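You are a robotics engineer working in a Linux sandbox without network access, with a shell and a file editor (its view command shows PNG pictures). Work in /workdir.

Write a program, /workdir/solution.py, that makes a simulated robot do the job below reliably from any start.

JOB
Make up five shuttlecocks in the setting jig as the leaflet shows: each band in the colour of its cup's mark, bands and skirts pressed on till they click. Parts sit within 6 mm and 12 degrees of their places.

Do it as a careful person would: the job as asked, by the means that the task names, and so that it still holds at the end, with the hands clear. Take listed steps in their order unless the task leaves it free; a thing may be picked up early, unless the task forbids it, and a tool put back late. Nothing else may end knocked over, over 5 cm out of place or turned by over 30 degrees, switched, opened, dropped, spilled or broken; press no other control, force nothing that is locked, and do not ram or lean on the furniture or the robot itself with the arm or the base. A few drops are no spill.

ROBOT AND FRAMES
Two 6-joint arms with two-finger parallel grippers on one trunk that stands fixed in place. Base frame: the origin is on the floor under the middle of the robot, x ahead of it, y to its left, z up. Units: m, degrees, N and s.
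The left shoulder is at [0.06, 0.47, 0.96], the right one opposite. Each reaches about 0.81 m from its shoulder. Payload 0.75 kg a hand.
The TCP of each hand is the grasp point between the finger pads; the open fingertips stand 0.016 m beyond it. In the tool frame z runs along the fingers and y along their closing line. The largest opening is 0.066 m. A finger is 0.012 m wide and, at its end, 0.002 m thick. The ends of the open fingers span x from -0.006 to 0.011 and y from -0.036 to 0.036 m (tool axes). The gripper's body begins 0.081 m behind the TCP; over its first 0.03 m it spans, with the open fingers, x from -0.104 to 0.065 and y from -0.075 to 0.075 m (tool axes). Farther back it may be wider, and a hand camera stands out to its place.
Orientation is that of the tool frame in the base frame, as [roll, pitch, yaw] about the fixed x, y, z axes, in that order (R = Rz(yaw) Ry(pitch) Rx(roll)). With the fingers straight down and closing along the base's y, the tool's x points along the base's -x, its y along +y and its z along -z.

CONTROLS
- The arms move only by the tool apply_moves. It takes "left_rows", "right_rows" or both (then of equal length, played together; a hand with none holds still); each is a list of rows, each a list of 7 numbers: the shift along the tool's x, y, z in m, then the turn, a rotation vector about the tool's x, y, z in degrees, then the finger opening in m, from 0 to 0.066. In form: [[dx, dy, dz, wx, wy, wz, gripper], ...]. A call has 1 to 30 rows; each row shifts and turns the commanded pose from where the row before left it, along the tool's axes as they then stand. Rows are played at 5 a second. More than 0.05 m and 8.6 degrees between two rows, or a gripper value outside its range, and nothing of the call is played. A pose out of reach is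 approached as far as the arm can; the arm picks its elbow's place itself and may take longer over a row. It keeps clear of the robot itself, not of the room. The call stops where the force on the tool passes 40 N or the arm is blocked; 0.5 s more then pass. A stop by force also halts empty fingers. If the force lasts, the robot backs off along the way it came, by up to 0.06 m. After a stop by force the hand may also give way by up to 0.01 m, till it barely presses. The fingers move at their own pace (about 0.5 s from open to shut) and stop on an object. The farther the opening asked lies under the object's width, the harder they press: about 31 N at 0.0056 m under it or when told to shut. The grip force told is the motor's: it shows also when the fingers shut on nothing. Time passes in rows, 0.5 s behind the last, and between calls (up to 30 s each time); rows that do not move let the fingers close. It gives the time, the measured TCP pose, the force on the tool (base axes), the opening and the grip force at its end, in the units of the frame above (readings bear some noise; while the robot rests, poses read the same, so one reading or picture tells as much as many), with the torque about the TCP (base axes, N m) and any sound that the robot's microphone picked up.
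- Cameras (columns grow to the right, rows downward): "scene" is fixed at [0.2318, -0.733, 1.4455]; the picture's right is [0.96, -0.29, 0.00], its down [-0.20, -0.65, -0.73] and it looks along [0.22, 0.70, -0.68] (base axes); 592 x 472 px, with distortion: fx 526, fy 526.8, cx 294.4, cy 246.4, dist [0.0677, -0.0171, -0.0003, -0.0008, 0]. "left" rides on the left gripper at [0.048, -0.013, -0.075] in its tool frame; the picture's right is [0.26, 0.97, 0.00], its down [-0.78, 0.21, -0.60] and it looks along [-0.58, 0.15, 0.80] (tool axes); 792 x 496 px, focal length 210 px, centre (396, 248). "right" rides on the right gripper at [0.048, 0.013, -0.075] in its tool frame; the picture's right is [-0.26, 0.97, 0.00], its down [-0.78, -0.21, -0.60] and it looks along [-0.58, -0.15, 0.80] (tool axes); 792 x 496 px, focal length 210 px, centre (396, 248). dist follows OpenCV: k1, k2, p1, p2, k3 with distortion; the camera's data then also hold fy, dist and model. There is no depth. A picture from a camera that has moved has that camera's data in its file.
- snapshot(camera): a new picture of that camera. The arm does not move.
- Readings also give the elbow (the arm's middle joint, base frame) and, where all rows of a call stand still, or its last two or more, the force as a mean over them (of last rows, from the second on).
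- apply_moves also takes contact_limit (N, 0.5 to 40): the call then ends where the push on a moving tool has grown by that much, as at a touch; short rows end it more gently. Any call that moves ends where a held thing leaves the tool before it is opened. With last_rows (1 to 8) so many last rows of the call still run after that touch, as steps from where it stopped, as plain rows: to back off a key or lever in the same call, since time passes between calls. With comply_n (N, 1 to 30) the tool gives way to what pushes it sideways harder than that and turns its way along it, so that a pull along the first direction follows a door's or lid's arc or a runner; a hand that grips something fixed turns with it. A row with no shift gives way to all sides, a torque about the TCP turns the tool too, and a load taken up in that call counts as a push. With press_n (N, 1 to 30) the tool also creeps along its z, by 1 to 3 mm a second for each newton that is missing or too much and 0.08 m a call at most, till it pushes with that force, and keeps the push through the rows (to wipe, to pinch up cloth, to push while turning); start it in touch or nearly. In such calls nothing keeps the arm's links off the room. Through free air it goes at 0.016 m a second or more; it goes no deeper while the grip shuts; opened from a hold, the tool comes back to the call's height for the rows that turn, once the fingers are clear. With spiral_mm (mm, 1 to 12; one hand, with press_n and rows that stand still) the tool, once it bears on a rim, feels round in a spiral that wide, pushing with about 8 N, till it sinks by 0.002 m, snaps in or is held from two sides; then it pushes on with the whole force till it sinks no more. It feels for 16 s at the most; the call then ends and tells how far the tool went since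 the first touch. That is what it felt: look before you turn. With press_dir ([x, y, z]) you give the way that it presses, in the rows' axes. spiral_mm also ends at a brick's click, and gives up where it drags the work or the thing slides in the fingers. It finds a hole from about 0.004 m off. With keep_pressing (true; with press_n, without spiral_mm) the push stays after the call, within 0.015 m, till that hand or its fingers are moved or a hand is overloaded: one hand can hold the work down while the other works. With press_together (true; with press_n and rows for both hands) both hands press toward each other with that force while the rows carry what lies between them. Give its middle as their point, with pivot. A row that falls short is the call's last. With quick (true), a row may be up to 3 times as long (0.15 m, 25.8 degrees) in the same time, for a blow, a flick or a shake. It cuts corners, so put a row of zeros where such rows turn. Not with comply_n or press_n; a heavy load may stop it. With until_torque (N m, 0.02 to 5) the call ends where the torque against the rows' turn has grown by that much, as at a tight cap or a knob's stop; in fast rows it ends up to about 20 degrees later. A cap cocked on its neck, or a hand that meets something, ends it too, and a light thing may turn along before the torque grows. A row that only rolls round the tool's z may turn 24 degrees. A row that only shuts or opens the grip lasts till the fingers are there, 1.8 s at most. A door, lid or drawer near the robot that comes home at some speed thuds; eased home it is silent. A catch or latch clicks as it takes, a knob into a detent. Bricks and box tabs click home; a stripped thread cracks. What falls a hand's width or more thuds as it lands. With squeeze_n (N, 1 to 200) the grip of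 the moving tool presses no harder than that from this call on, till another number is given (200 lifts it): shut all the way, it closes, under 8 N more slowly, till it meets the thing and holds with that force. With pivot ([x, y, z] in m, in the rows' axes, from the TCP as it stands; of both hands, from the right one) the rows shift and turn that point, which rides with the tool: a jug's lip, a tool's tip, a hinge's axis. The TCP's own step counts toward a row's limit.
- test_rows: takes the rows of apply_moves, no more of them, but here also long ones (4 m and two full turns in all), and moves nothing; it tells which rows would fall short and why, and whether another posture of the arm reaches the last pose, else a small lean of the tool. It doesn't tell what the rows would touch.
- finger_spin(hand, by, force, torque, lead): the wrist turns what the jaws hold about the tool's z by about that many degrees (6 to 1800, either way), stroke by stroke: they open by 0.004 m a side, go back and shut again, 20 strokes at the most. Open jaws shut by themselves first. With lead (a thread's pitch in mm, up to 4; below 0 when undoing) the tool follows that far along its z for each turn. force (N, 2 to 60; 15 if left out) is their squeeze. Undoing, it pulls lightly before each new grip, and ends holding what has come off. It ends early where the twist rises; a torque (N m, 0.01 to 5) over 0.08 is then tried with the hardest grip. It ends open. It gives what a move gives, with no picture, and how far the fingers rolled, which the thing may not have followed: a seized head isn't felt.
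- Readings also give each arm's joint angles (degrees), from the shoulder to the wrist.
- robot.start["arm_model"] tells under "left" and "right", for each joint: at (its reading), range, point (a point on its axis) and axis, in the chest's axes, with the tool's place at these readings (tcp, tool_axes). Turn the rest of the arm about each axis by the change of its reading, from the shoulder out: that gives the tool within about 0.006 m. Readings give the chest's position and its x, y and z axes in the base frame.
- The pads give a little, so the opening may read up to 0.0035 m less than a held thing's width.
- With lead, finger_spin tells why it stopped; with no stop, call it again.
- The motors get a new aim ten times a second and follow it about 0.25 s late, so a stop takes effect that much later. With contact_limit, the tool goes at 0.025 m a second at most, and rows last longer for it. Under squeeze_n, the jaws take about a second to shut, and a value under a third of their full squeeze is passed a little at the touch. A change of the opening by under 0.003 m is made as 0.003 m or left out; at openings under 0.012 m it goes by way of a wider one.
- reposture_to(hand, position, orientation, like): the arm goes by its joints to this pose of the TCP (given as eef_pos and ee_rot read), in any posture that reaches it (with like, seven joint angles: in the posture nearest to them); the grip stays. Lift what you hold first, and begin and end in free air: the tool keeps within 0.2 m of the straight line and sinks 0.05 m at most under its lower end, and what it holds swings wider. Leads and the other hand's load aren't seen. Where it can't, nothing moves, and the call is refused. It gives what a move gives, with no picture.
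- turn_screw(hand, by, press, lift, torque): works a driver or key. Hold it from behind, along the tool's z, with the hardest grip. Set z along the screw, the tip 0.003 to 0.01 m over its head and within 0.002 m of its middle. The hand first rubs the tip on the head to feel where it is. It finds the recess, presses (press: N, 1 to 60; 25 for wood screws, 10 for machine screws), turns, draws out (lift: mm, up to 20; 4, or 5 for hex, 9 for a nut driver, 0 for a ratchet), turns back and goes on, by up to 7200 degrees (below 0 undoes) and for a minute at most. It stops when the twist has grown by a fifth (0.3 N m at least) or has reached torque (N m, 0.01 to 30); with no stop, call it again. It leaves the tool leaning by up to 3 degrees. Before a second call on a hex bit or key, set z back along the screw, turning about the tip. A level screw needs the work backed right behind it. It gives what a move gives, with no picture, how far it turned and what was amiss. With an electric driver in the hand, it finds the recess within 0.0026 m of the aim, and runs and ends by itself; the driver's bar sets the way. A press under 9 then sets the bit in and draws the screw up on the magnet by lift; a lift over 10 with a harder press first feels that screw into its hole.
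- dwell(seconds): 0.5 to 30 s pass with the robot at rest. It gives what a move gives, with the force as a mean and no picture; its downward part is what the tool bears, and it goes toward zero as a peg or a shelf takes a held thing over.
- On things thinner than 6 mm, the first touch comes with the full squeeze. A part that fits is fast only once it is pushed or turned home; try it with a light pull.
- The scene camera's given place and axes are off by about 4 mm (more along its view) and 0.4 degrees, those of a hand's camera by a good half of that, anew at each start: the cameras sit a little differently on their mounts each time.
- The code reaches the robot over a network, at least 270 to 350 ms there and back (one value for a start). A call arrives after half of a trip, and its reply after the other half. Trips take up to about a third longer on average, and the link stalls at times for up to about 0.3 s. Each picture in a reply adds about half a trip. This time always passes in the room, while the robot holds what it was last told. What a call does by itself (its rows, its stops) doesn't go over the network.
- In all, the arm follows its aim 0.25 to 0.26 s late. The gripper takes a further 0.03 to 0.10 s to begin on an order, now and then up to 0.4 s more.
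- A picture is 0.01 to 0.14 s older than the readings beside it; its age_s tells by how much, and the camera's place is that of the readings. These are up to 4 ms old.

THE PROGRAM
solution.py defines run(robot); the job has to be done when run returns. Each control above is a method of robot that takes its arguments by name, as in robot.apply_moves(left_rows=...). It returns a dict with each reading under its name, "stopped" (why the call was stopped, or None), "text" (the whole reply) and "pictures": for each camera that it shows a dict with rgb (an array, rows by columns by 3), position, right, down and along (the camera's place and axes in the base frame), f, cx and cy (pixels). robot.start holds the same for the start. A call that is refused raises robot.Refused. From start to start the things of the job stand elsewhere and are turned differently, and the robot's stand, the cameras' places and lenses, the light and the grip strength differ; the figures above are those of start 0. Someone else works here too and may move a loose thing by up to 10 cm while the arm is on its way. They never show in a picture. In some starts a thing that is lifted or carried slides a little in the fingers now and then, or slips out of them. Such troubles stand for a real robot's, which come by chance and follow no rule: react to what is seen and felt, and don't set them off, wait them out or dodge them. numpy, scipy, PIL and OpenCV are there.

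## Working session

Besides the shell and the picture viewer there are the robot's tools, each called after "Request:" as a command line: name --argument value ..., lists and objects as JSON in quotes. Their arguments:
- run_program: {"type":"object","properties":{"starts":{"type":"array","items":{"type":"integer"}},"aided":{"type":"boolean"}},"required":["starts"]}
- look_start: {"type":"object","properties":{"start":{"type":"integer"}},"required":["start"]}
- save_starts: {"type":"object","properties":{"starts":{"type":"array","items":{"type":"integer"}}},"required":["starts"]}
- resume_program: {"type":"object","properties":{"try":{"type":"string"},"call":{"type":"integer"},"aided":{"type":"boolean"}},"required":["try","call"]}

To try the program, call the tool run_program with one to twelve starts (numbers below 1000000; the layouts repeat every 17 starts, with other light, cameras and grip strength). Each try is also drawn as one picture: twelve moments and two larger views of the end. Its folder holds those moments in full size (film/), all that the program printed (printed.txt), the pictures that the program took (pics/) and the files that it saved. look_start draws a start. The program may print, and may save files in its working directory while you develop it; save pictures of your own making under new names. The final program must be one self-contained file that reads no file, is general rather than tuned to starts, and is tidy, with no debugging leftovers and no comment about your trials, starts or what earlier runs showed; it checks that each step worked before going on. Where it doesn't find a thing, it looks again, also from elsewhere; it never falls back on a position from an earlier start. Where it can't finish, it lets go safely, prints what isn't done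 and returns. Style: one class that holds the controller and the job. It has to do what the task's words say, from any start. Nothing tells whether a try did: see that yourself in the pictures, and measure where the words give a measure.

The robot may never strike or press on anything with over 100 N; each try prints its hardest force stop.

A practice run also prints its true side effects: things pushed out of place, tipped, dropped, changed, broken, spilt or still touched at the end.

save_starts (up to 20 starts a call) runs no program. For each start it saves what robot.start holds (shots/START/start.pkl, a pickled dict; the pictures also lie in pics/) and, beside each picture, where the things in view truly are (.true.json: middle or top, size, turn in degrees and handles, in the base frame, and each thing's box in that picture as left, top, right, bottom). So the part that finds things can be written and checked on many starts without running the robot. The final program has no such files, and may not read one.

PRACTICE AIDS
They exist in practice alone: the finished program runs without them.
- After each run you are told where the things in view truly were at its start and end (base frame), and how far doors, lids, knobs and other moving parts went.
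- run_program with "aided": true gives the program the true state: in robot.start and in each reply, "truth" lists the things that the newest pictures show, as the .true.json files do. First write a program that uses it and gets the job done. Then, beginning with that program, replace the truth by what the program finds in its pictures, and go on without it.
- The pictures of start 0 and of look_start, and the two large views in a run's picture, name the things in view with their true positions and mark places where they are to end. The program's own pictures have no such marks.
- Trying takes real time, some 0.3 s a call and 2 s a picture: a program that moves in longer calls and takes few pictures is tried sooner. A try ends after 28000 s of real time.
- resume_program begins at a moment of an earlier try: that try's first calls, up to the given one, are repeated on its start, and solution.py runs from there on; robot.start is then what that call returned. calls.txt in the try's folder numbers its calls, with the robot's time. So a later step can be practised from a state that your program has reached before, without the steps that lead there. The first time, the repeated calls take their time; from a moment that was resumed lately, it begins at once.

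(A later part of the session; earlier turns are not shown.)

View /workdir/pics/a.png

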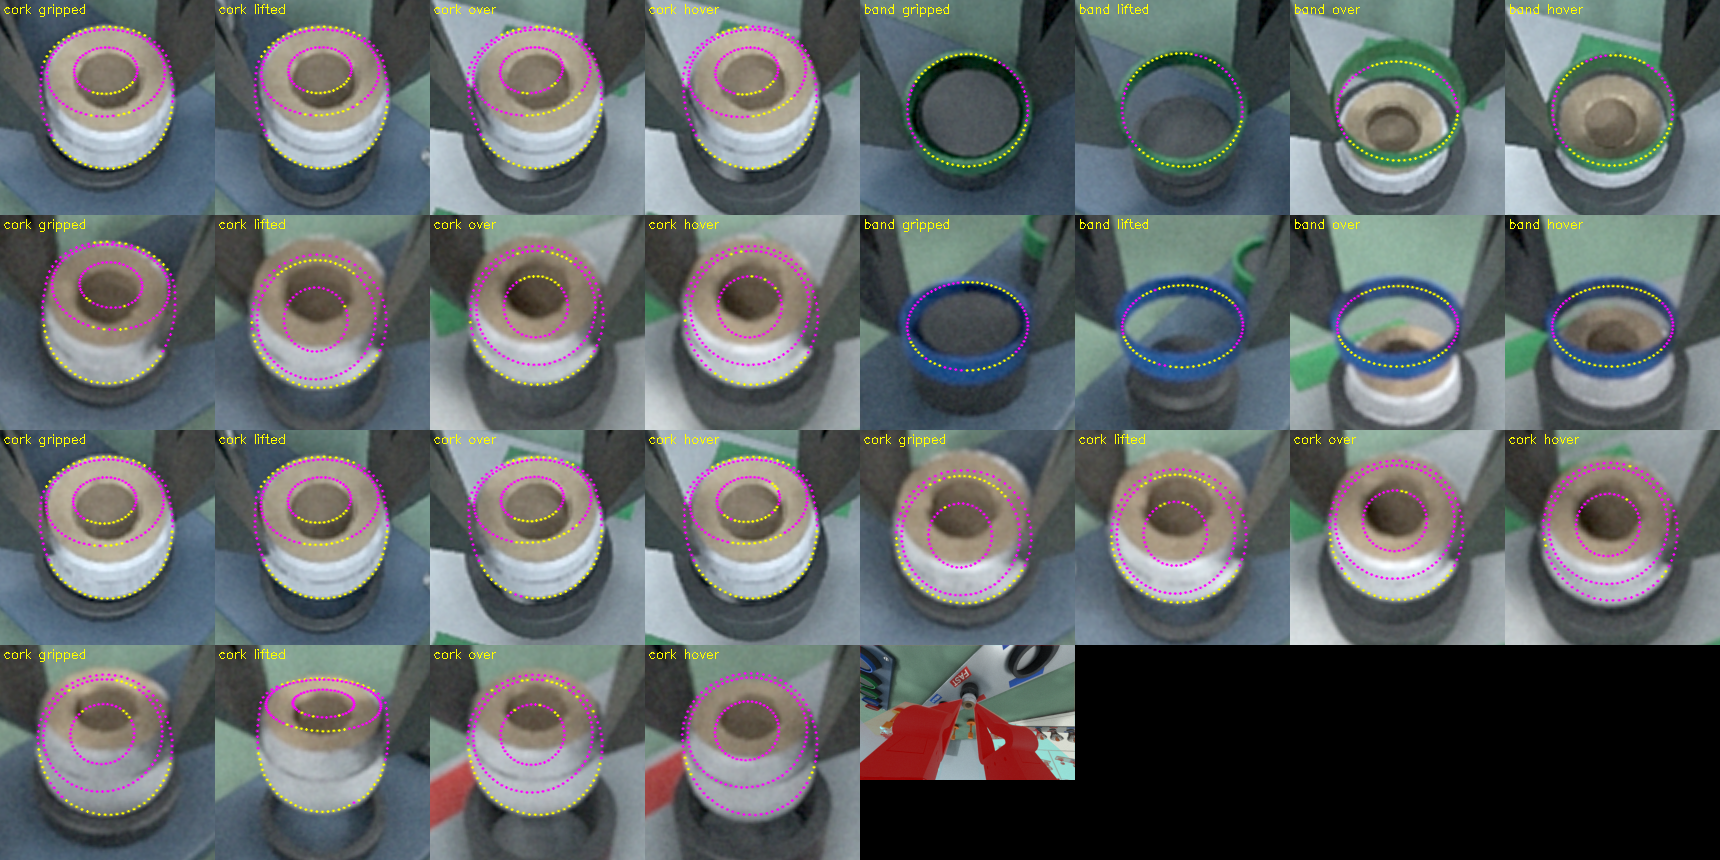

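```bash
cd /workdir && ls . src dev runs && wc -l src/* && cat src/a_geom.py src/b_model.py
```

```text
.:
__pycache__
dev
lg.sh
mk.sh
old
pics
runs
shots
solution.py
src
start0
tools_truth.py

dev:
ba.py
ba2.py
base.py
cam.py
carve.py
em.py
fing.py
kin.py
lib.py
mont.py
ov.py
p1.py
reg.py
show.py
t1.py
t2.py
t3.py
t4.py
t5.py
x1.py
x2.py
x3.py
x4.py
x5.py
x_base.py
z.py

runs:
002_start7
004_start1
005_start1
006_start1
007_start1
007_start11
007_start3
008_start5
009_start1
009_start11
010_start1
011_start1
012_start1
013_start1
014_start0
014_start13
014_start15
014_start2
014_start7
014_start8

src:
a_geom.py
b_model.py
c_vision.py
d_plan.py
e_core.py
f_find.py
g_route.py
  123 src/a_geom.py
  122 src/b_model.py
  275 src/c_vision.py
  100 src/d_plan.py
  239 src/e_core.py
   77 src/f_find.py
   77 src/g_route.py
 1013 total
"""Makes up five shuttlecocks in the setting jig: cork, band, skirt, then the cone.

Lengths are in mm, angles in radians and poses are 4 x 4 matrices, or stacks of them. The job is planned in the
station's frame: its origin lies on the table in line with the cork and band trays, x points to the jig, z up.
"""
import re
from types import SimpleNamespace

import cv2
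import numpy as np
from numpy.linalg import inv as inverse
from scipy.spatial.transform import Rotation

DEG = np.pi / 180
UP = np.array([0., 0., 1.])


# ---------------------------------------------------------------- poses and kinematics

SHOULDER = {'left': np.array([60., 470., 960.]), 'right': np.array([60., -470., 960.])}
UPPER_ARM, FOREARM, HAND = 305.85, 300., 199.7
OPEN = 66.


def turn(vector):
    return cv2.Rodrigues(np.array(vector, float))[0]


def in_plane(first, second, angle):
    axes = np.tile(np.eye(3), (*np.shape(angle), 1, 1))
    axes[..., first, first] = axes[..., second, second] = np.cos(angle)
    axes[..., second, first], axes[..., first, second] = np.sin(angle), -np.sin(angle)
    return axes


def about_y(angle):
    return in_plane(2, 0, angle)


def about_z(angle):
    return in_plane(0, 1, angle)


def pose(place=(0, 0, 0), axes=np.eye(3)):
    result = np.zeros((*np.broadcast_shapes(np.shape(place)[:-1], axes.shape[:-2]), 4, 4))
    result[..., :3, :3], result[..., :3, 3], result[..., 3, 3] = axes, place, 1
    return result


def apply(frame, points):
    place = frame[..., None, :3, 3] if frame.ndim > 2 else frame[:3, 3]
    return np.asarray(points, float) @ frame[..., :3, :3].swapaxes(-1, -2) + place


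def lifted(frame, height):
    return pose(np.multiply.outer(height, UP)) @ frame


def tilt_of(frame):
    return np.arccos(np.clip(frame[2, 2], -1, 1))


def nudge(step):
    """The pose that shifts by step[:3] and turns by the rotation vector step[3:]."""
    return pose(step[:3], turn(step[3:]))


def between(first, second):
    """The shift and the turn from one pose to another, in the axes that both are given in."""
    turned = Rotation.from_matrix(second[:3, :3] @ first[:3, :3].T).as_rotvec()
    return np.r_[second[:3, 3] - first[:3, 3], turned]


def length(vectors):
    return np.linalg.norm(vectors, axis=-1)


def apart(first, second):
    """How far two poses lie from each other as seen from above."""
    return length(first[..., :2, 3] - second[..., :2, 3])


def unit(vectors):
    return vectors / np.maximum(length(vectors), 1e-9)[..., None]


def spread(*sigmas):
    return np.diag(np.square(np.hstack(sigmas), dtype=float))


def lattice(*values):
    """All combinations of the values, one to a row."""
    return np.stack(np.meshgrid(*values, indexing='ij'), -1).reshape(-1, len(values)).astype(float)


def forward(joints):
    """The tool's pose from the shoulder."""
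    waist, shoulder, elbow, roll, pitch, spin = np.moveaxis(joints, -1, 0)
    upper = about_z(waist) @ about_y(shoulder)
    fore = upper @ about_y(elbow)
    axes = fore @ about_z(roll) @ about_y(pitch) @ about_z(spin)
    return pose(UPPER_ARM * upper[..., 2] + FOREARM * fore[..., 2] + HAND * axes[..., 2], axes)


def backward(tool):
    """The joints for a pose from the shoulder; the elbow is never stretched out straight."""
    x, y, z = np.moveaxis(tool[..., :3, 3] - HAND * tool[..., :3, 2], -1, 0)
    elbow = np.arccos(np.clip((x * x + y * y + z * z - UPPER_ARM ** 2 - FOREARM ** 2) / (2 * UPPER_ARM * FOREARM), -.9, .975))
    shoulder = np.arctan2(np.hypot(x, y), z) - np.arctan2(FOREARM * np.sin(elbow), UPPER_ARM + FOREARM * np.cos(elbow))
    waist = np.arctan2(y, x)
    rest = about_y(-shoulder - elbow) @ about_z(-waist) @ tool[..., :3, :3]
    roll, pitch = np.arctan2(rest[..., 1, 2], rest[..., 0, 2]), np.arccos(np.clip(rest[..., 2, 2], -1, 1))
    rest = about_y(-pitch) @ about_z(-roll) @ rest
    return np.stack([waist, shoulder, elbow, roll, pitch, np.arctan2(rest[..., 1, 0], rest[..., 0, 0])], -1)


def weight_on(joints):
    """How much of the arm's weight each joint bears, on a scale of about one."""
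    _, upper, elbow, roll, pitch, _ = np.moveaxis(joints, -1, 0)
    sine, cosine = np.sin(upper + elbow), np.cos(upper + elbow)
    fore = .7 * sine + .2 * (sine * np.cos(pitch) + cosine * np.cos(roll) * np.sin(pitch))
    return np.stack([0 * fore, np.sin(upper) + fore, fore, -sine * np.sin(roll) * np.sin(pitch),
                     cosine * np.sin(pitch) + sine * np.cos(roll) * np.cos(pitch), 0 * fore], -1)


# ---------------------------------------------------------------- what the station, the parts and the hand are like

def circles(profile, count=32):
    """Points round the z axis at each (radius, height) of a profile."""
    angles = np.arange(count) * 2 * np.pi / count
    radius, height = np.array(profile, float).T[..., None]
    return np.stack([radius * np.cos(angles), radius * np.sin(angles), height + 0 * angles], -1).reshape(-1, 3)


def walk(corners, stride):
    """Points along a line through the corners, at most a stride apart."""
    return np.concatenate([np.linspace(start, end, int(length(np.subtract(end, start)) / stride) + 2)[:-1]
                           for start, end in zip(corners, corners[1:])] + [corners[-1:]])


def revolved(*profile):
    """Points all over a round thing."""
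    return circles(walk(profile, 2), int(3 * max(profile)[0]))


def loft(stride, *sections):
    """Points all over a block that runs through rectangles, each given as (z, x from, x to, y from, y to)."""
    points, levels = [], walk(sections, 1.3 * stride)
    for number, (z, *sides) in enumerate(levels):
        xs, ys = (np.linspace(low, high, int((high - low) / stride) + 2) for low, high in (sides[:2], sides[2:]))
        ends = number in (0, len(levels) - 1)
        points += [lattice(xs, ys, z)] if ends else [lattice(xs, sides[2:], z), lattice(sides[:2], ys, z)]
    return np.concatenate(points)


TABLE_HEIGHT = 740.
CUPS = [(130, y) for y in (188, 104, 20, -64, -148)]
CUP = revolved((0, 8), (13.3, 8), (13.3, 22.8), (17.5, 22.8))
COLOURS = ('red', 'green', 'blue')
# Plates: middle, half size, height of the top and of the edge that faces a camera, colour, colour around.
PLATES = [((130, 20), (39.9, 199.9), 6.1, 4.6, 'pale', 'table'), ((0, 120), (24, 125), 4, .3, 'tray', 'table'),
          ((0, -170), (24, 125), 4, .3, 'tray', 'table'), ((110, 350), (114, 66), 4, .3, 'tray', 'table')]
MARKS = [((x + side, y), (6.9, 19.9), 6.9, 6.9, 'mark', 'pale') for x, y in CUPS for side in (29, -29)]
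LEAFLET = np.array([(0, -210, 0), (0, 210, 0), (148, 210, 257), (148, -210, 257), (200, 210, 0), (200, -210, 0)], float)

# The parts are round, and profiles give (radius, height) from a part's foot up.
# pieces: the convex pieces that make its outline, each with how far its colour goes inward; slop: how ragged that is.
# rings: circles on it, as radius (below zero round a hole), height, both layers, depth, slop and shading.
# seats: its places on the tray; holder: their shape. Its foot is at seated there and at fitted in the jig, and from
# entry above that it has to be in line.
KINDS = {
    'cork': SimpleNamespace(
        shape=revolved((0, 0), (4, 0), (11, 5.5), (13, 12), (13, 17), (12, 22.6), (0, 22.6)), height=22.6,
        pieces=[(6, [(4, 0), (8.3, 2.5), (11, 5.5), (12.4, 8.5), (13, 12.5), (13, 16.7), (12.1, 22.4)])], colour='cork',
        slop=.3, rings=[(11, 22.6, 'tan', 'not tan', 5, .8, -1), (-5.9, 22.6, 'tan', 'dark', 5, .1, 0)],
        seats=[(0, y) for y in (216, 168, 120, 72, 24)], holder=revolved((0, 6), (12, 6), (12, 10), (14.5, 10)),
        seated=6., fitted=8., entry=10., clicks=False),
    'band': SimpleNamespace(
        shape=revolved((13, 0), (13, 5.7)), height=5.7,
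        pieces=[], colour='mark', rings=[(12.3, 2.85, None, None, 3, .2, 0)],
        seats=[(0, y) for y in (-74, -122, -170, -218, -266)], holder=revolved((0, 19), (10, 19), (10, 16), (13, 16)),
        seated=16., fitted=25., entry=6., clicks=True),
    'skirt': SimpleNamespace(
        shape=revolved((0, 0), (5.5, 0), (5.5, 5.2), (12.8, 5.2), (33, 64), (31, 67)), height=67.,
        pieces=[(20, [(12.8, 5.2), (31.2, 55), (33, 64), (31, 67)])], colour='pale', slop=.8,
        rings=[(14.5, 18, 'thread', 'thread', 3, .1, 0), (18.25, 30.2, 'thread', 'thread', 3, .1, 0)],
        seats=[(65, 308), (155, 308), (20, 392), (110, 392), (200, 392)],
        holder=revolved((0, 7), (8, 7), (8, 12), (15, 12)), seated=7., fitted=25.6, entry=5.2, clicks=True),
    'cone': SimpleNamespace(
        shape=revolved((0, 0), (14, 0), (18.4, 15), (3.6, 15), (3.6, 50), (8.3, 50), (8.3, 69.5), (0, 69.5)), height=69.5,
        pieces=[(18, [(14, 0), (18.4, 15)]), (4, [(3.6, 15), (3.6, 50)]), (8, [(8.3, 50), (8.3, 69.5)])], colour='orange',
        slop=.2, rings=[], seats=[], holder=None, seated=0., fitted=42., entry=6., clicks=False)}
# The leaflet's order: the first shuttlecock on its own, then the other four, one kind of part after the other.
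STEPS = [(kind, 0) for kind in KINDS] + [(kind, cup) for kind in KINDS for cup in range(1, len(CUPS))]

# Colours as log(G / R) and log(B / G), counted from the table's, and how far they may stray.
HUES = {'table': (0, 0, .2), 'tray': (0, .5, .35), 'pale': (-.29, .24, .22), 'red': (-1.6, .25, .9),
        'green': (.7, -.4, .65), 'blue': (.45, .9, .6), 'orange': (-1.1, -.8, .8), 'tan': (-.55, -.05, .3)}
LAYERS = [*HUES, 'mark', 'cork', 'dark', 'thread']

HAND_CAMERA = {'left': pose((47.6, -12.25, -74.87), about_z(-14.83 * DEG) @ about_y(-36.63 * DEG) @ about_z(90 * DEG)),
               'right': pose((47.58, 11.98, -74.36), about_z(14.84 * DEG) @ about_y(-36.63 * DEG) @ about_z(90 * DEG))}
# The finger on the tool's +y side, counted from its pad: its crisp edges, and the corners of a hull round it.
FINGER_EDGES = [((-2.9, .27, 12.65), (-23.03, 5.79, -43.85), 24), ((5.1, .03, 16.11), (.55, -.03, 16.02), 4),
                ((15.74, 17.85, -21.53), (8.83, 3.84, 11.83), 16)]
FINGER_HULL = np.array([(-2, 0, 16), (8, 0, 16), (8, 2.1, 16), (-2, 2.1, 16), (-26, 6.4, -51), (29, 6, -51),
                        (17, 20, -25), (-15, 27, -40), (19, 27, -38)], float)
FINGER_ROOT = lattice((-27, 29), (6, 27), (-48, -74))
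PALM = lattice((-116, 25), (-100, 100), (-74, -110))
FINGER = loft(6, (16, -2, 8, 0, 2), (-40, -22, 26, 5, 27), (-74, -27, 29, 6, 27))
BODY = np.concatenate([loft(10, (-74, -41, 27, -77, 77), (-110, -41, 27, -77, 77)),
                       loft(10, (-70, 27, 66, -25, 25), (-111, 27, 66, -25, 25)),
                       loft(10, (-90, -116, -41, -23, 23), (-140, -116, -41, -23, 23)),
                       loft(16, (-110, -35, 35, -35, 35), (-230, -35, 35, -35, 35))])


def hand_shape(opening):
    finger = FINGER + (0, opening / 2, 0)
    return np.concatenate([finger, finger * (1, -1, 1), BODY])


def hand_hulls(opening):
    """What its own camera sees of a hand."""
    return [PALM] + [(hull + (0, opening / 2, 0)) * (1, side, 1) for hull in (FINGER_HULL, FINGER_ROOT) for side in (1, -1)]


def layer(name):
    """The index of a colour layer of a picture; 'not red' stands for all that isn't red."""
    return LAYERS.index(name[4:]) + len(LAYERS) if name.startswith('not ') else LAYERS.index(name)


def station_edges():
    """Points along the plates' edges: x, y, both heights, outward direction, depth of the plate, both layers."""
    rows = []
    for middle, half, top, facing, inside, outside in PLATES + MARKS:
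        for out in np.array([(1, 0), (-1, 0), (0, 1), (0, -1)]):
            along = abs(out[::-1])
            count = int(along @ half)
            for part in (np.arange(count) + 1) / (count + 1) * 2 - 1:
                rows.append([*(middle + (out + part * along) * half), top, facing, *out, abs(out) @ half,
                             layer(inside), layer(outside)])
    return np.array(rows)


STATION_EDGES = station_edges()
```

```bash
cd /workdir && cat src/c_vision.py
```

```text
# ---------------------------------------------------------------- pictures

def develop(picture, table=None):
    """Turns a picture into a pinhole view with soft colour layers; table is the table's hue, if it is known."""
    focal = np.array([picture['f'], picture.get('fy', picture['f'])])
    centre = np.array([picture['cx'], picture['cy']]) - .5
    rgb = np.asarray(picture['rgb'], np.float32)
    if 'dist' in picture:
        lens = np.array([[focal[0], 0, centre[0]], [0, focal[1], centre[1]], [0, 0, 1]])
        rgb = cv2.undistort(rgb, lens, np.array(picture['dist'], float))
    rgb = cv2.GaussianBlur(rgb, (0, 0), .8)
    red, green, blue = cv2.split(np.log(rgb + 4))
    first, second = green - red, blue - green
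    bare = (first - second > .25) & (first > 0) & (second < .1) & (rgb[..., 1] > 45)
    if table is not None:
        bare &= np.hypot(first - table[0], second - table[1]) < .15
    if bare.sum() > 3000:
        table = [float(np.median(channel[bare][::7])) for channel in (first, second, rgb[..., 1])]
    table = table or [.29, -.24, 120.]
    first, second = first - table[0], second - table[1]
    light = np.maximum(np.maximum(rgb[..., 0], rgb[..., 1]), rgb[..., 2]) / table[2]
    lit = np.clip((light - .25) / .15, 0, 1)
    maps = {name: np.clip(2 - 2 / stray * cv2.magnitude(first - a, second - b), 0, 1) * lit
            for name, (a, b, stray) in HUES.items()}
    maps['mark'] = np.maximum(np.maximum(maps['red'], maps['green']), maps['blue'])
    maps['cork'] = np.minimum(maps['pale'] + maps['tan'], 1)
    maps['dark'] = np.clip((.65 - light) / .15, 0, 1)
    maps['thread'] = np.minimum(light / 2, 1)
    return SimpleNamespace(rgb=rgb, light=light, layers=np.array([maps[name] for name in LAYERS]), table=table,
                           focal=focal, centre=centre, clear=np.pad(np.ones(np.subtract(light.shape, 2), np.uint8), 1))


def project(view, points):
    """The pixels of points that are given in the camera's frame."""
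    return points[..., :2] / np.maximum(points[..., 2:], 1.) * view.focal + view.centre


def fill_hull(mask, pixels, value=1):
    corners = cv2.convexHull(np.round(np.clip(pixels, -9000, 9000) * 8).astype(np.int32))
    cv2.fillConvexPoly(mask, corners, value, cv2.LINE_8, 3)


def covered(view, clouds):
    """A view in which nothing is looked for within the hulls of these sets of points."""
    mask = np.zeros_like(view.clear)
    for points in clouds:
        points = apply(inverse(view.pose), points)
        if points[:, 2].max() > 5:
            fill_hull(mask, project(view, points[points[:, 2] > 5]))
    return SimpleNamespace(**{**vars(view), 'clear': view.clear & ~cv2.dilate(mask, np.ones((5, 5), np.uint8))})


def cells(view, pixels):
    return tuple(np.clip(pixels[..., 1 - axis] + .5, 0, view.clear.shape[axis] - 1).astype(int) for axis in (0, 1))


def visible(view, pixels):
    return view.clear[cells(view, pixels)]


def share(view, pixels, layers):
    """How far the pixels belong to the given layers; zero outside the picture and where it is covered."""
    row, column = cells(view, pixels)
    return abs((layers >= len(LAYERS)) - view.layers[layers % len(LAYERS), row, column]) * view.clear[row, column]


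def pixels_of(view, points):
    """The pixels of points that are given in the station's frame."""
    return project(view, apply(inverse(view.pose), points))


def sample(image, pixels):
    return cv2.remap(image, pixels.astype(np.float32), None, cv2.INTER_LINEAR, borderMode=cv2.BORDER_REPLICATE)


def pixel_motion(view, frame, points):
    """The pixels of points that ride on a frame, and how they move when that frame is nudged."""
    seen = apply(frame, points)
    depth = np.maximum(seen[:, 2], 1.)[:, None, None]
    shift = (frame[:2, :3] - seen[:, :2, None] / depth * frame[2, :3]) * view.focal[:, None] / depth
    return project(view, seen), np.concatenate([shift, np.cross(points[:, None], shift)], 2)


def edge_set(view, frame, points, along, inside, outside, depth=50., slop=.1, shaded=0):
    """Describes the edge points that lie in the picture; seen along an edge, its inside is to the right.

    depth tells how far the inside colour goes on and slop how well the edge is known, both in mm. shaded is 1
    where shadows may fall outside the edge, and -1 where they may lie inside it.
    """
    pixels, motion = pixel_motion(view, frame, points)
    distance = apply(frame, points)[:, 2]
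    keep = (distance > 20) & (abs(pixels - view.centre) < view.centre + 20).all(1)
    normal = unit(np.einsum('nij,nj->ni', motion[:, :, :3], along)[:, ::-1] * (1, -1))
    scale = view.focal[0] / np.maximum(distance, 1)
    fields = dict(inside=inside, outside=outside, depth=depth * scale, sigma=np.hypot(.6, slop * scale), shaded=shaded)
    return SimpleNamespace(points=points[keep], pixels=pixels[keep], motion=motion[keep], normal=normal[keep],
                           **{name: np.broadcast_to(value, keep.shape)[keep] for name, value in fields.items()})


def margins(edges, most=2.5):
    """How far to both sides of the edges their colours are judged."""
    rings = np.isin(edges.outside, [layer(colour) for colour in COLOURS])
    return np.where(rings, edges.depth + 1.5, np.clip(edges.depth, 1.5, most))[:, None] * edges.normal


def agreement(view, pixels, out, inside, outside):
    """How well the colours either side of the pixels suit an edge.

    A cork also stands out by being brighter, a thread is brighter than both its sides, and a band is a line of colour.
    """
    inner, outer = share(view, pixels - out, inside), share(view, pixels + out, outside)
    lines, bright = inside == outside, np.isin(inside, [layer('cork'), layer('tan')])
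    if not (lines | bright).any():
        return inner * outer
    within, upon, without = (share(view, pixels + side * out, layer('thread')) for side in (-1, 0, 1))
    thread = np.clip(12 * (upon - np.maximum(within, without)), 0, 1)
    band = share(view, pixels, inside) * (1 - outer) * (1 - inner / 2)
    cork = inner * np.maximum(outer, np.clip(9.3 - 10 * without / (within + 1e-3), 0, 1))
    return np.select([inside == layer('thread'), lines, bright], [thread, band, cork], inner * outer) * (within * without > 0)


def find_edges(view, edges, reach):
    """How many pixels outward each edge truly lies, and whether it was found."""
    rings = (edges.inside == edges.outside) & (edges.inside != layer('thread'))
    reach += int(edges.depth[rings].max(initial=0))
    steps = np.arange(-reach - 4, reach + 4.1, .5)
    line = edges.pixels[:, None] + steps[:, None] * edges.normal[:, None]
    aside = edges.normal[:, None, ::-1] * (1., -1.)
    each, index = np.arange(len(line)), np.arange(8, len(steps) - 8)
    match = agreement(view, line[:, index], margins(edges)[:, None], edges.inside[:, None], edges.outside[:, None])
    nearest = index[(match - .01 * abs(steps[index])).argmax(1)]
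    match = match * (abs(index - nearest[:, None]) < 10)
    at = np.clip(np.round(match @ index / np.maximum(match.sum(1), 1e-6)).astype(int), index[0], index[-1])
    found = match[each, at - index[0]] > .4
    if rings.all():
        near = abs(steps - steps[at, None]) <= edges.depth[:, None] + 2
        colour = sample(view.layers[edges.inside[0]], line) * near
        return colour @ steps / (colour.sum(1) + 1e-6), found & (visible(view, line) >= near).all(1)
    colours = sample(view.rgb, line) + sample(view.rgb, line + aside) + sample(view.rgb, line - aside)
    within, without = colours[each, at - 5], colours[each, at + 5]
    shadow = unit(np.where(edges.shaded[:, None] > 0, without, within)) * abs(edges.shaded[:, None])
    contrast = without - within
    contrast = contrast - shadow * (contrast * shadow).sum(1, keepdims=True)
    level = np.einsum('nsc,nc->ns', colours, contrast)
    slope = np.pad(level[:, 4:] - level[:, :-4], ((0, 0), (2, 2)))
    threads, level = edges.inside == layer('thread'), colours.sum(2)
    slope[threads, 3:-3] = (2 * level[:, 3:-3] - level[:, 6:] - level[:, :-6])[threads]
    at = np.where(abs(np.arange(len(steps)) - at[:, None]) <= 4, slope, -np.inf).argmax(1)
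    before, peak, after = slope[each, at - 1], slope[each, at], slope[each, at + 1]
    found &= (peak >= before) & (peak >= after) & (edges.depth > 3)
    return steps[at] + np.clip(.25 * (before - after) / np.minimum(before - 2 * peak + after, -1e-6), -.5, .5), found


def rough_fit(sights, doubt, outline):
    """Searches the likely nudges of a frame for the one that puts the right colours on both sides of its edges."""
    random = np.random.default_rng(0)
    step, scatter, weight = np.zeros(6), doubt, inverse(doubt)
    for count, margin in ((2500, 10), (800, 7), (600, 5), (500, 4), (500, 3)):
        sets = [outline(view, frame @ nudge(step)) for view, frame in sights]
        motion = np.concatenate([edges.motion for edges in sets])
        if not len(motion) or np.percentile(np.einsum('nij,jk,nik->n', motion, doubt, motion), 80) ** .5 < .6 * margin:
            continue
        some = slice(None, None, 1 + len(motion) // 350)
        tries = random.standard_normal((count, 6)) @ np.linalg.cholesky(scatter).T
        tries[0] = 0
        score = -.5 * ((tries + step) @ weight * (tries + step)).sum(1)
        for (view, _), edges in zip(sights, sets):
            pixels = edges.pixels[some] + np.tensordot(tries, edges.motion[some], (1, 2))
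            score += agreement(view, pixels, margins(edges, margin)[some], edges.inside[some], edges.outside[some]).sum(1)
        best = tries[np.argsort(-score)[:25]]
        step, scatter = step + best[0], (best - best[0]).T @ (best - best[0]) / len(best) + .003 * doubt
    return step


def fit(sights, doubt, outline):
    """Finds the nudge that lays an outline onto pictures, and the doubt that is left about it.

    Each sight is a view together with the pose that the outline's frame is believed to have in its camera.
    """
    step, weight = rough_fit(sights, doubt, outline), inverse(doubt)
    for reach in (5, 3, 2, 2):
        table = []
        for view, frame in sights:
            edges = outline(view, frame @ nudge(step))
            if len(edges.pixels) >= 5:
                offset, found = find_edges(view, edges, reach)
                rows = np.c_[np.einsum('ni,nij->nj', edges.normal, edges.motion), offset] / edges.sigma[:, None]
                table.append(np.c_[rows, found, visible(view, edges.pixels) * (found | (edges.depth > 3))])
        if not table:
            return SimpleNamespace(step=np.zeros(6), doubt=doubt, hits=0, quality=0.)
        table, change = np.concatenate(table), np.zeros(6)
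        rows, (offset, found, shown) = table[:, :6], table[:, 6:].T
        for width in (reach, reach, 1.5, 1., .8, .8):
            trust = found / (1 + ((offset - rows @ change) / width) ** 2)
            known = rows.T @ (rows * trust[:, None]) + weight
            change = np.linalg.solve(known, rows.T @ (trust * offset) - weight @ step)
        step = step + change
    hits = found @ (abs(offset - rows @ change) < 1.5)
    return SimpleNamespace(step=step, doubt=inverse(known), hits=int(hits), quality=hits / max(shown.sum(), 1))


def likeness(views, outline, places):
    """For poses that lie close together: how much of the outline is borne out, and how many of its points show."""
    borne, shown = np.zeros((2, len(places)))
    for view in views:
        frames = inverse(view.pose) @ places
        edges = outline(view, frames[len(frames) // 2])
        pixels = project(view, apply(frames, edges.points))
        borne += agreement(view, pixels, margins(edges), edges.inside, edges.outside).sum(1)
        shown += (visible(view, pixels + margins(edges)) & visible(view, pixels - margins(edges))).sum(1)
    return borne / (shown + 10), shown


def station_outline(tool):
    """The station's edges as they ride on a frame whose pose in the station is believed to be tool."""
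    def outline(view, frame):
        eye = tool @ inverse(frame)
        ends = [project(view, apply(inverse(eye), STATION_EDGES[:, :3] + STATION_EDGES[:, [5, 4, 4]] * (way, -way, 0)))
                for way in (1, -1)]
        table = STATION_EDGES[np.arange(len(STATION_EDGES)) * .618034 % 1 < length(ends[0] - ends[1]) / 5]
        facing = ((eye[:2, 3] - table[:, :2]) * table[:, 4:6]).sum(1) > 0
        side = facing & (table[:, 2] != table[:, 3])
        points = np.c_[table[:, :2], np.where(facing, table[:, 3], table[:, 2])]
        out = np.c_[table[:, 4:6], np.zeros(len(table))]
        slant = length(np.cross(unit(eye[:3, 3] - points), out))
        return edge_set(view, frame, apply(inverse(tool), points), np.cross(out, UP) @ tool[:3, :3], table[:, 7].astype(int),
                        table[:, 8].astype(int), table[:, 6] * slant, np.where(side, 1., .3), np.where(side, -1, 1))
    return outline


def finger_outline(opening):
    points, along = [], []
    for side in (1, -1):
        for start, end, count in FINGER_EDGES:
            points += list((np.linspace(start, end, count) + (0, opening / 2, 0)) * (1, side, 1))
            along += count * [np.subtract(start, end) * (1, side, 1) * side]
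    return lambda view, frame: edge_set(view, frame, np.array(points), np.array(along), layer('dark'), layer('not dark'))


def part_outline(kind, colour=None, floor=-1.):
    """The edges and lines that a part shows above a height, as they ride on its own frame."""
    model = KINDS[kind]
    pieces = [(circles(profile), depth) for depth, profile in model.pieces]

    def outline(view, frame):
        hulls, rows, eye = [], [], inverse(frame)[:3, 3]
        for points, depth in pieces:
            pixels = project(view, apply(frame, points))
            order = cv2.convexHull(pixels.astype(np.float32), returnPoints=False)[:, 0]
            order = np.r_[order, order[0]]
            hulls.append((points[order], pixels[order], depth))
        for points, pixels, depth in hulls:
            walked = np.r_[0, np.cumsum(length(np.diff(pixels, axis=0)) + 1e-6)]
            stops = np.linspace(0, walked[-1], int(np.clip(walked[-1] / 2.5, 4, 120)), endpoint=False)
            spots = np.transpose([np.interp(stops, walked, column) for column in points.T])
            keep, seen = spots[:, 2] > floor, project(view, apply(frame, spots))
            for _, corners, _ in hulls:
                if corners is not pixels:
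                    normals = unit(np.diff(corners, axis=0)[:, ::-1] * (1, -1))
                    keep &= (seen @ normals.T - (corners[1:] * normals).sum(1)).max(1) > 3
            along = np.diff(points, axis=0)[np.searchsorted(walked, stops, 'right') - 1]
            look = layer(model.colour), layer('not ' + model.colour), depth, model.slop, 0
            rows.append(np.c_[spots, along, np.tile(look, (len(spots), 1))][keep])
        for radius, height, inside, outside, *look in model.rings:
            sight = eye - height * UP
            if inside == 'tan' and unit(sight)[2] < .25 or inside == 'thread' and length(sight) > view.focal[0]:
                continue
            spots = circles([(radius, height)], int(np.clip(3.5 * abs(radius) * view.focal[0] / length(sight), 4, 72)))
            look = layer(inside or colour), layer(outside or colour), *look
            rows.append(np.c_[spots, np.sign(radius) * np.cross(UP, spots), np.tile(look, (len(spots), 1))])
        rows = np.concatenate(rows)
        return edge_set(view, frame, rows[:, :3], rows[:, 3:6], *rows[:, 6:8].T.astype(int), *rows[:, 8:].T)
    return outline
```

```bash
cd /workdir && cat src/d_plan.py src/g_route.py
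```

```text
# ---------------------------------------------------------------- heights, grasps and postures

CELL = 2
GROUND = lattice(np.arange(-160, 700, CELL), np.arange(-720, 720, CELL), 0).reshape(-1, 1440 // CELL, 3)
# The arms work within these joint angles, well away from their stops and from a straight elbow or wrist.
LOWEST, HIGHEST = np.array([(-130, -20, 27, -100, 22, -160), (130, 79.5, 138, 100, 118, 160)]) * DEG
SPINS = pose(axes=about_z(np.arange(0, 360, 12) * DEG))
# Prices weigh one way of doing a thing against another: one more putting down, and coming within a margin of a thing.
RELAY_PRICE = 4.
MARGINS = ((2, np.inf), (6, 3), (12, 1))


def under(points):
    """The cells of a height map that lie under points."""
    return tuple(np.clip((points[..., axis] - GROUND[0, 0, axis]) / CELL + .5, 0, GROUND.shape[axis] - 1).astype(int)
                 for axis in (0, 1))


def heaped(heights, clouds):
    heights = heights.copy()
    for points in clouds:
        np.maximum.at(heights, under(points), points[:, 2])
    return heights


def widened(image, by):
    return cv2.dilate(image, cv2.getStructuringElement(cv2.MORPH_ELLIPSE, (2 * (by // CELL) + 1,) * 2))


def with_margins(heights):
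    return [widened(heights, margin) for margin, _ in MARGINS]


def gap(heights, points):
    return (points[..., 2] - heights[under(points)]).min(-1)


def station_heights():
    heights = np.zeros(GROUND.shape[:2], np.float32)
    for middle, half, top, *_ in PLATES:
        heights[(abs(GROUND[..., :2] - middle) <= half).all(-1)] = top
    return heaped(heights, [CUP + (*cup, 0) for cup in CUPS]
                  + [kind.holder + (*seat, 0) for kind in KINDS.values() for seat in kind.seats])


def seats_for(kind):
    """The poses at which the trays hold a kind of part; a skirt also stands on a cork's seat."""
    return [pose((*seat, KINDS[owner].seated)) for owner in ([kind, 'cork'] if kind == 'skirt' else [kind])
            for seat in KINDS[owner].seats]


def in_jig(kind, cup):
    return pose((*CUPS[cup], KINDS[kind].fitted))


def body(part):
    return apply(part.pose, KINDS[part.kind].shape)


def middle(part):
    return apply(part.pose, KINDS[part.kind].height / 2 * UP)


def resting(heights, kind, spots, axes):
    """The poses of a part that is turned this way and let down with its middle over each spot."""
    places = pose(np.c_[spots, np.zeros(len(spots))], axes) @ pose(-KINDS[kind].height / 2 * UP)
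    return lifted(places, -gap(heights, apply(places, KINDS[kind].shape[::7])))


def grasp(kind, degrees):
    """A way to hold a part across its axis, with the tool leaning from that axis; held is its pose in the tool."""
    tilt, shift = degrees * DEG, 0
    if kind == 'cork':
        height, depth, width, opening, shift = (20.5, 13, 24, 38, 3) if abs(degrees) < 35 else (14, 10, 25, 44, 0)
    elif kind == 'band':
        height, depth, width, opening, shift = 3.4 + 2.2 * abs(np.sin(tilt)), 13, 26.5, 38, 4
    elif kind == 'skirt':
        height, depth, width, opening = (65, 6, 61, OPEN) if abs(degrees) < 110 else (10, 10, 29, 50)
    else:
        height, depth, width, opening = (62, 11, 16, 40) if abs(degrees) < 110 else (11, 10, 35, 52)
    held = pose((2.8 + shift * np.sin(tilt), 0, depth)) @ inverse(pose(height * UP, about_y(np.pi - tilt)))
    return SimpleNamespace(held=held, height=height, width=width, opening=opening, hand=hand_shape(opening),
                           price=min((degrees / 30) ** 2, 1.5), fits=abs(degrees) < (50 if kind == 'cone' else 35))


TILTS = (8, 15, 21, 27, 33, 40, 48, 56, 70, 85, 100, 120, 135, 150)
GRASPS = {kind: [grasp(kind, degrees) for degrees in (0, *TILTS, *np.negative(TILTS)) if kind != 'band' or abs(degrees) < 45]
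          for kind in KINDS}


def strain(joints):
    """How awkward postures are; infinite where an arm isn't to go."""
    room = np.minimum(joints - LOWEST, HIGHEST - joints).min(-1)
    price = (joints[..., 3] / (50 * DEG)) ** 2 + (joints[..., 5] / (90 * DEG)) ** 2 + .4 * np.exp(-abs(room) / (4 * DEG))
    return np.where(room > 0, price, np.inf)


FULL_JIG = [apply(in_jig(kind, cup), KINDS[kind].shape) for kind, cup in STEPS]

    # ------------------------------------------------------------ choosing the part, the arm and the grasp

    def loose(self, kind=None):
        return [part for part in self.parts if part.cup is None and kind in (None, part.kind)]

    def others(self, *parts):
        return [other for other in self.parts if not any(other is part for part in parts)]

    def heights(self, *without):
        """The height map of the station and all parts but the given ones."""
        return heaped(self.ground, map(body, self.others(*without)))

    def prices(self, kind, place, maps, reserve=0.):
        """What it costs each arm to hold a part at a pose with each grasp, and the tool's best pose for that.

        reserve is the travel that the shoulder has to have left for pressing.
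        """
        grasps = GRASPS[kind]
        tools = place @ SPINS @ inverse([grasp.held for grasp in grasps])[:, None]
        price = np.array([strain(self.joints_for(arm, tools) + (0, reserve, 0, 0, 0, 0))
                          + .1 * strain(self.joints_for(arm, lifted(tools, 70)) + (0, 0, 12 * DEG, 0, 0, 0))
                          for arm in self.arms])
        slant = abs(tools[..., 2, 1])
        price += np.where((slant < .35) & (tools[..., 2, 2] < -.3), (slant / .2) ** 2, np.inf)
        for number, grasp in enumerate(grasps):
            possible = np.isfinite(price[:, number]).any(0)
            points = apply(tools[number, possible], grasp.hand)
            below, wary = under(points), np.clip((6 - grasp.hand[:, 2]) / 30, 0, 1)
            for (margin, penalty), heights in zip(MARGINS, maps):
                tight = (points[..., 2] - margin * wary - heights[below]).min(1) < -1.5
                price[:, number, possible] += np.where(tight, penalty, 0)
            price[:, number] += grasp.price
        return price.min(2), tools[np.arange(len(grasps)), price.argmin(2)]

    def free_places(self, kind, lying):
        """Where a part may be put down for a while: upright, and on request also on its side."""
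        spots = np.r_[lattice(57, np.arange(-400, 260, 25)), lattice((140, 220), (-240, -310, -380))]
        spots = spots[widened(self.heights(), 28)[under(spots)] == 0]
        places = seats_for(kind) if kind in ('cork', 'skirt') else list(pose(np.c_[spots, 0 * spots[:, 0]]))
        for heading in np.arange(0, 360, 45) * DEG if lying else []:
            places += [place for place in resting(0 * self.ground, kind, spots[::3], about_z(heading) @ about_y(90 * DEG))
                       if gap(self.ground, apply(place, KINDS[kind].shape)) > -1]
        others = widened(heaped(0 * self.ground - 9, map(body, self.parts)), 6)
        return [place for place in places if gap(others, apply(place, KINDS[kind].shape)) > 0]

    def route(self, parts, cup=None):
        """The first leg of the cheapest way to bring one of the parts into a cup or, with no cup, out of the way.

        The way may lead over free places, at which the part changes hands or is taken with another grasp.
        """
        kind = parts[0].kind
        picks = [self.prices(kind, part.pose, with_margins(self.heights(part))) for part in parts]
        goal = in_jig(kind, cup or 0)
        if cup is None:
            maps, usable = with_margins(heaped(self.heights(), FULL_JIG)), False
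        else:
            maps = with_margins(self.heights(*[part for part in self.parts if part.cup == cup]))
            usable = gap(widened(heaped(0 * self.ground, map(body, self.loose())), 4), apply(goal, KINDS[kind].shape)) > 0
        for effort, enough in enumerate((RELAY_PRICE, np.inf, np.inf)):
            places = self.free_places(kind, lying=effort > 1) if effort else []
            puts = [self.prices(kind, goal, maps, 3 * DEG)] + [self.prices(kind, place, maps) for place in places]
            price = np.array([put[0] for put in puts])
            price[0] += [0 if grasp.fits and usable else np.inf for grasp in GRASPS[kind]]
            ahead = np.array([0] + [600 / apart(place, in_jig(kind, 2)) if cup is None and apart(place, parts[0].pose) > 90
                                    else np.inf for place in places])
            for _ in range(4):
                holding = (price + ahead[:, None, None]).min(0)
                ahead = np.minimum(ahead, (price + holding).min((1, 2)) + RELAY_PRICE)
            total = np.array([pick[0] + price + ahead[:, None, None] - part.pose[1, 3] / 400 for part, pick in zip(parts, picks)])
            total[[tilt_of(part.pose) > 20 * DEG for part in parts], 0] = np.inf
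            if total.min() < enough:
                which, stop, side, hold = np.unravel_index(total.argmin(), total.shape)
                grasp = GRASPS[kind][hold]
                return SimpleNamespace(part=parts[which], arm=self.arms[side], grasp=grasp, tool=picks[which][1][side, hold],
                                       place=puts[stop][1][side, hold] @ grasp.held, cup=None if stop else cup)
        return None
```

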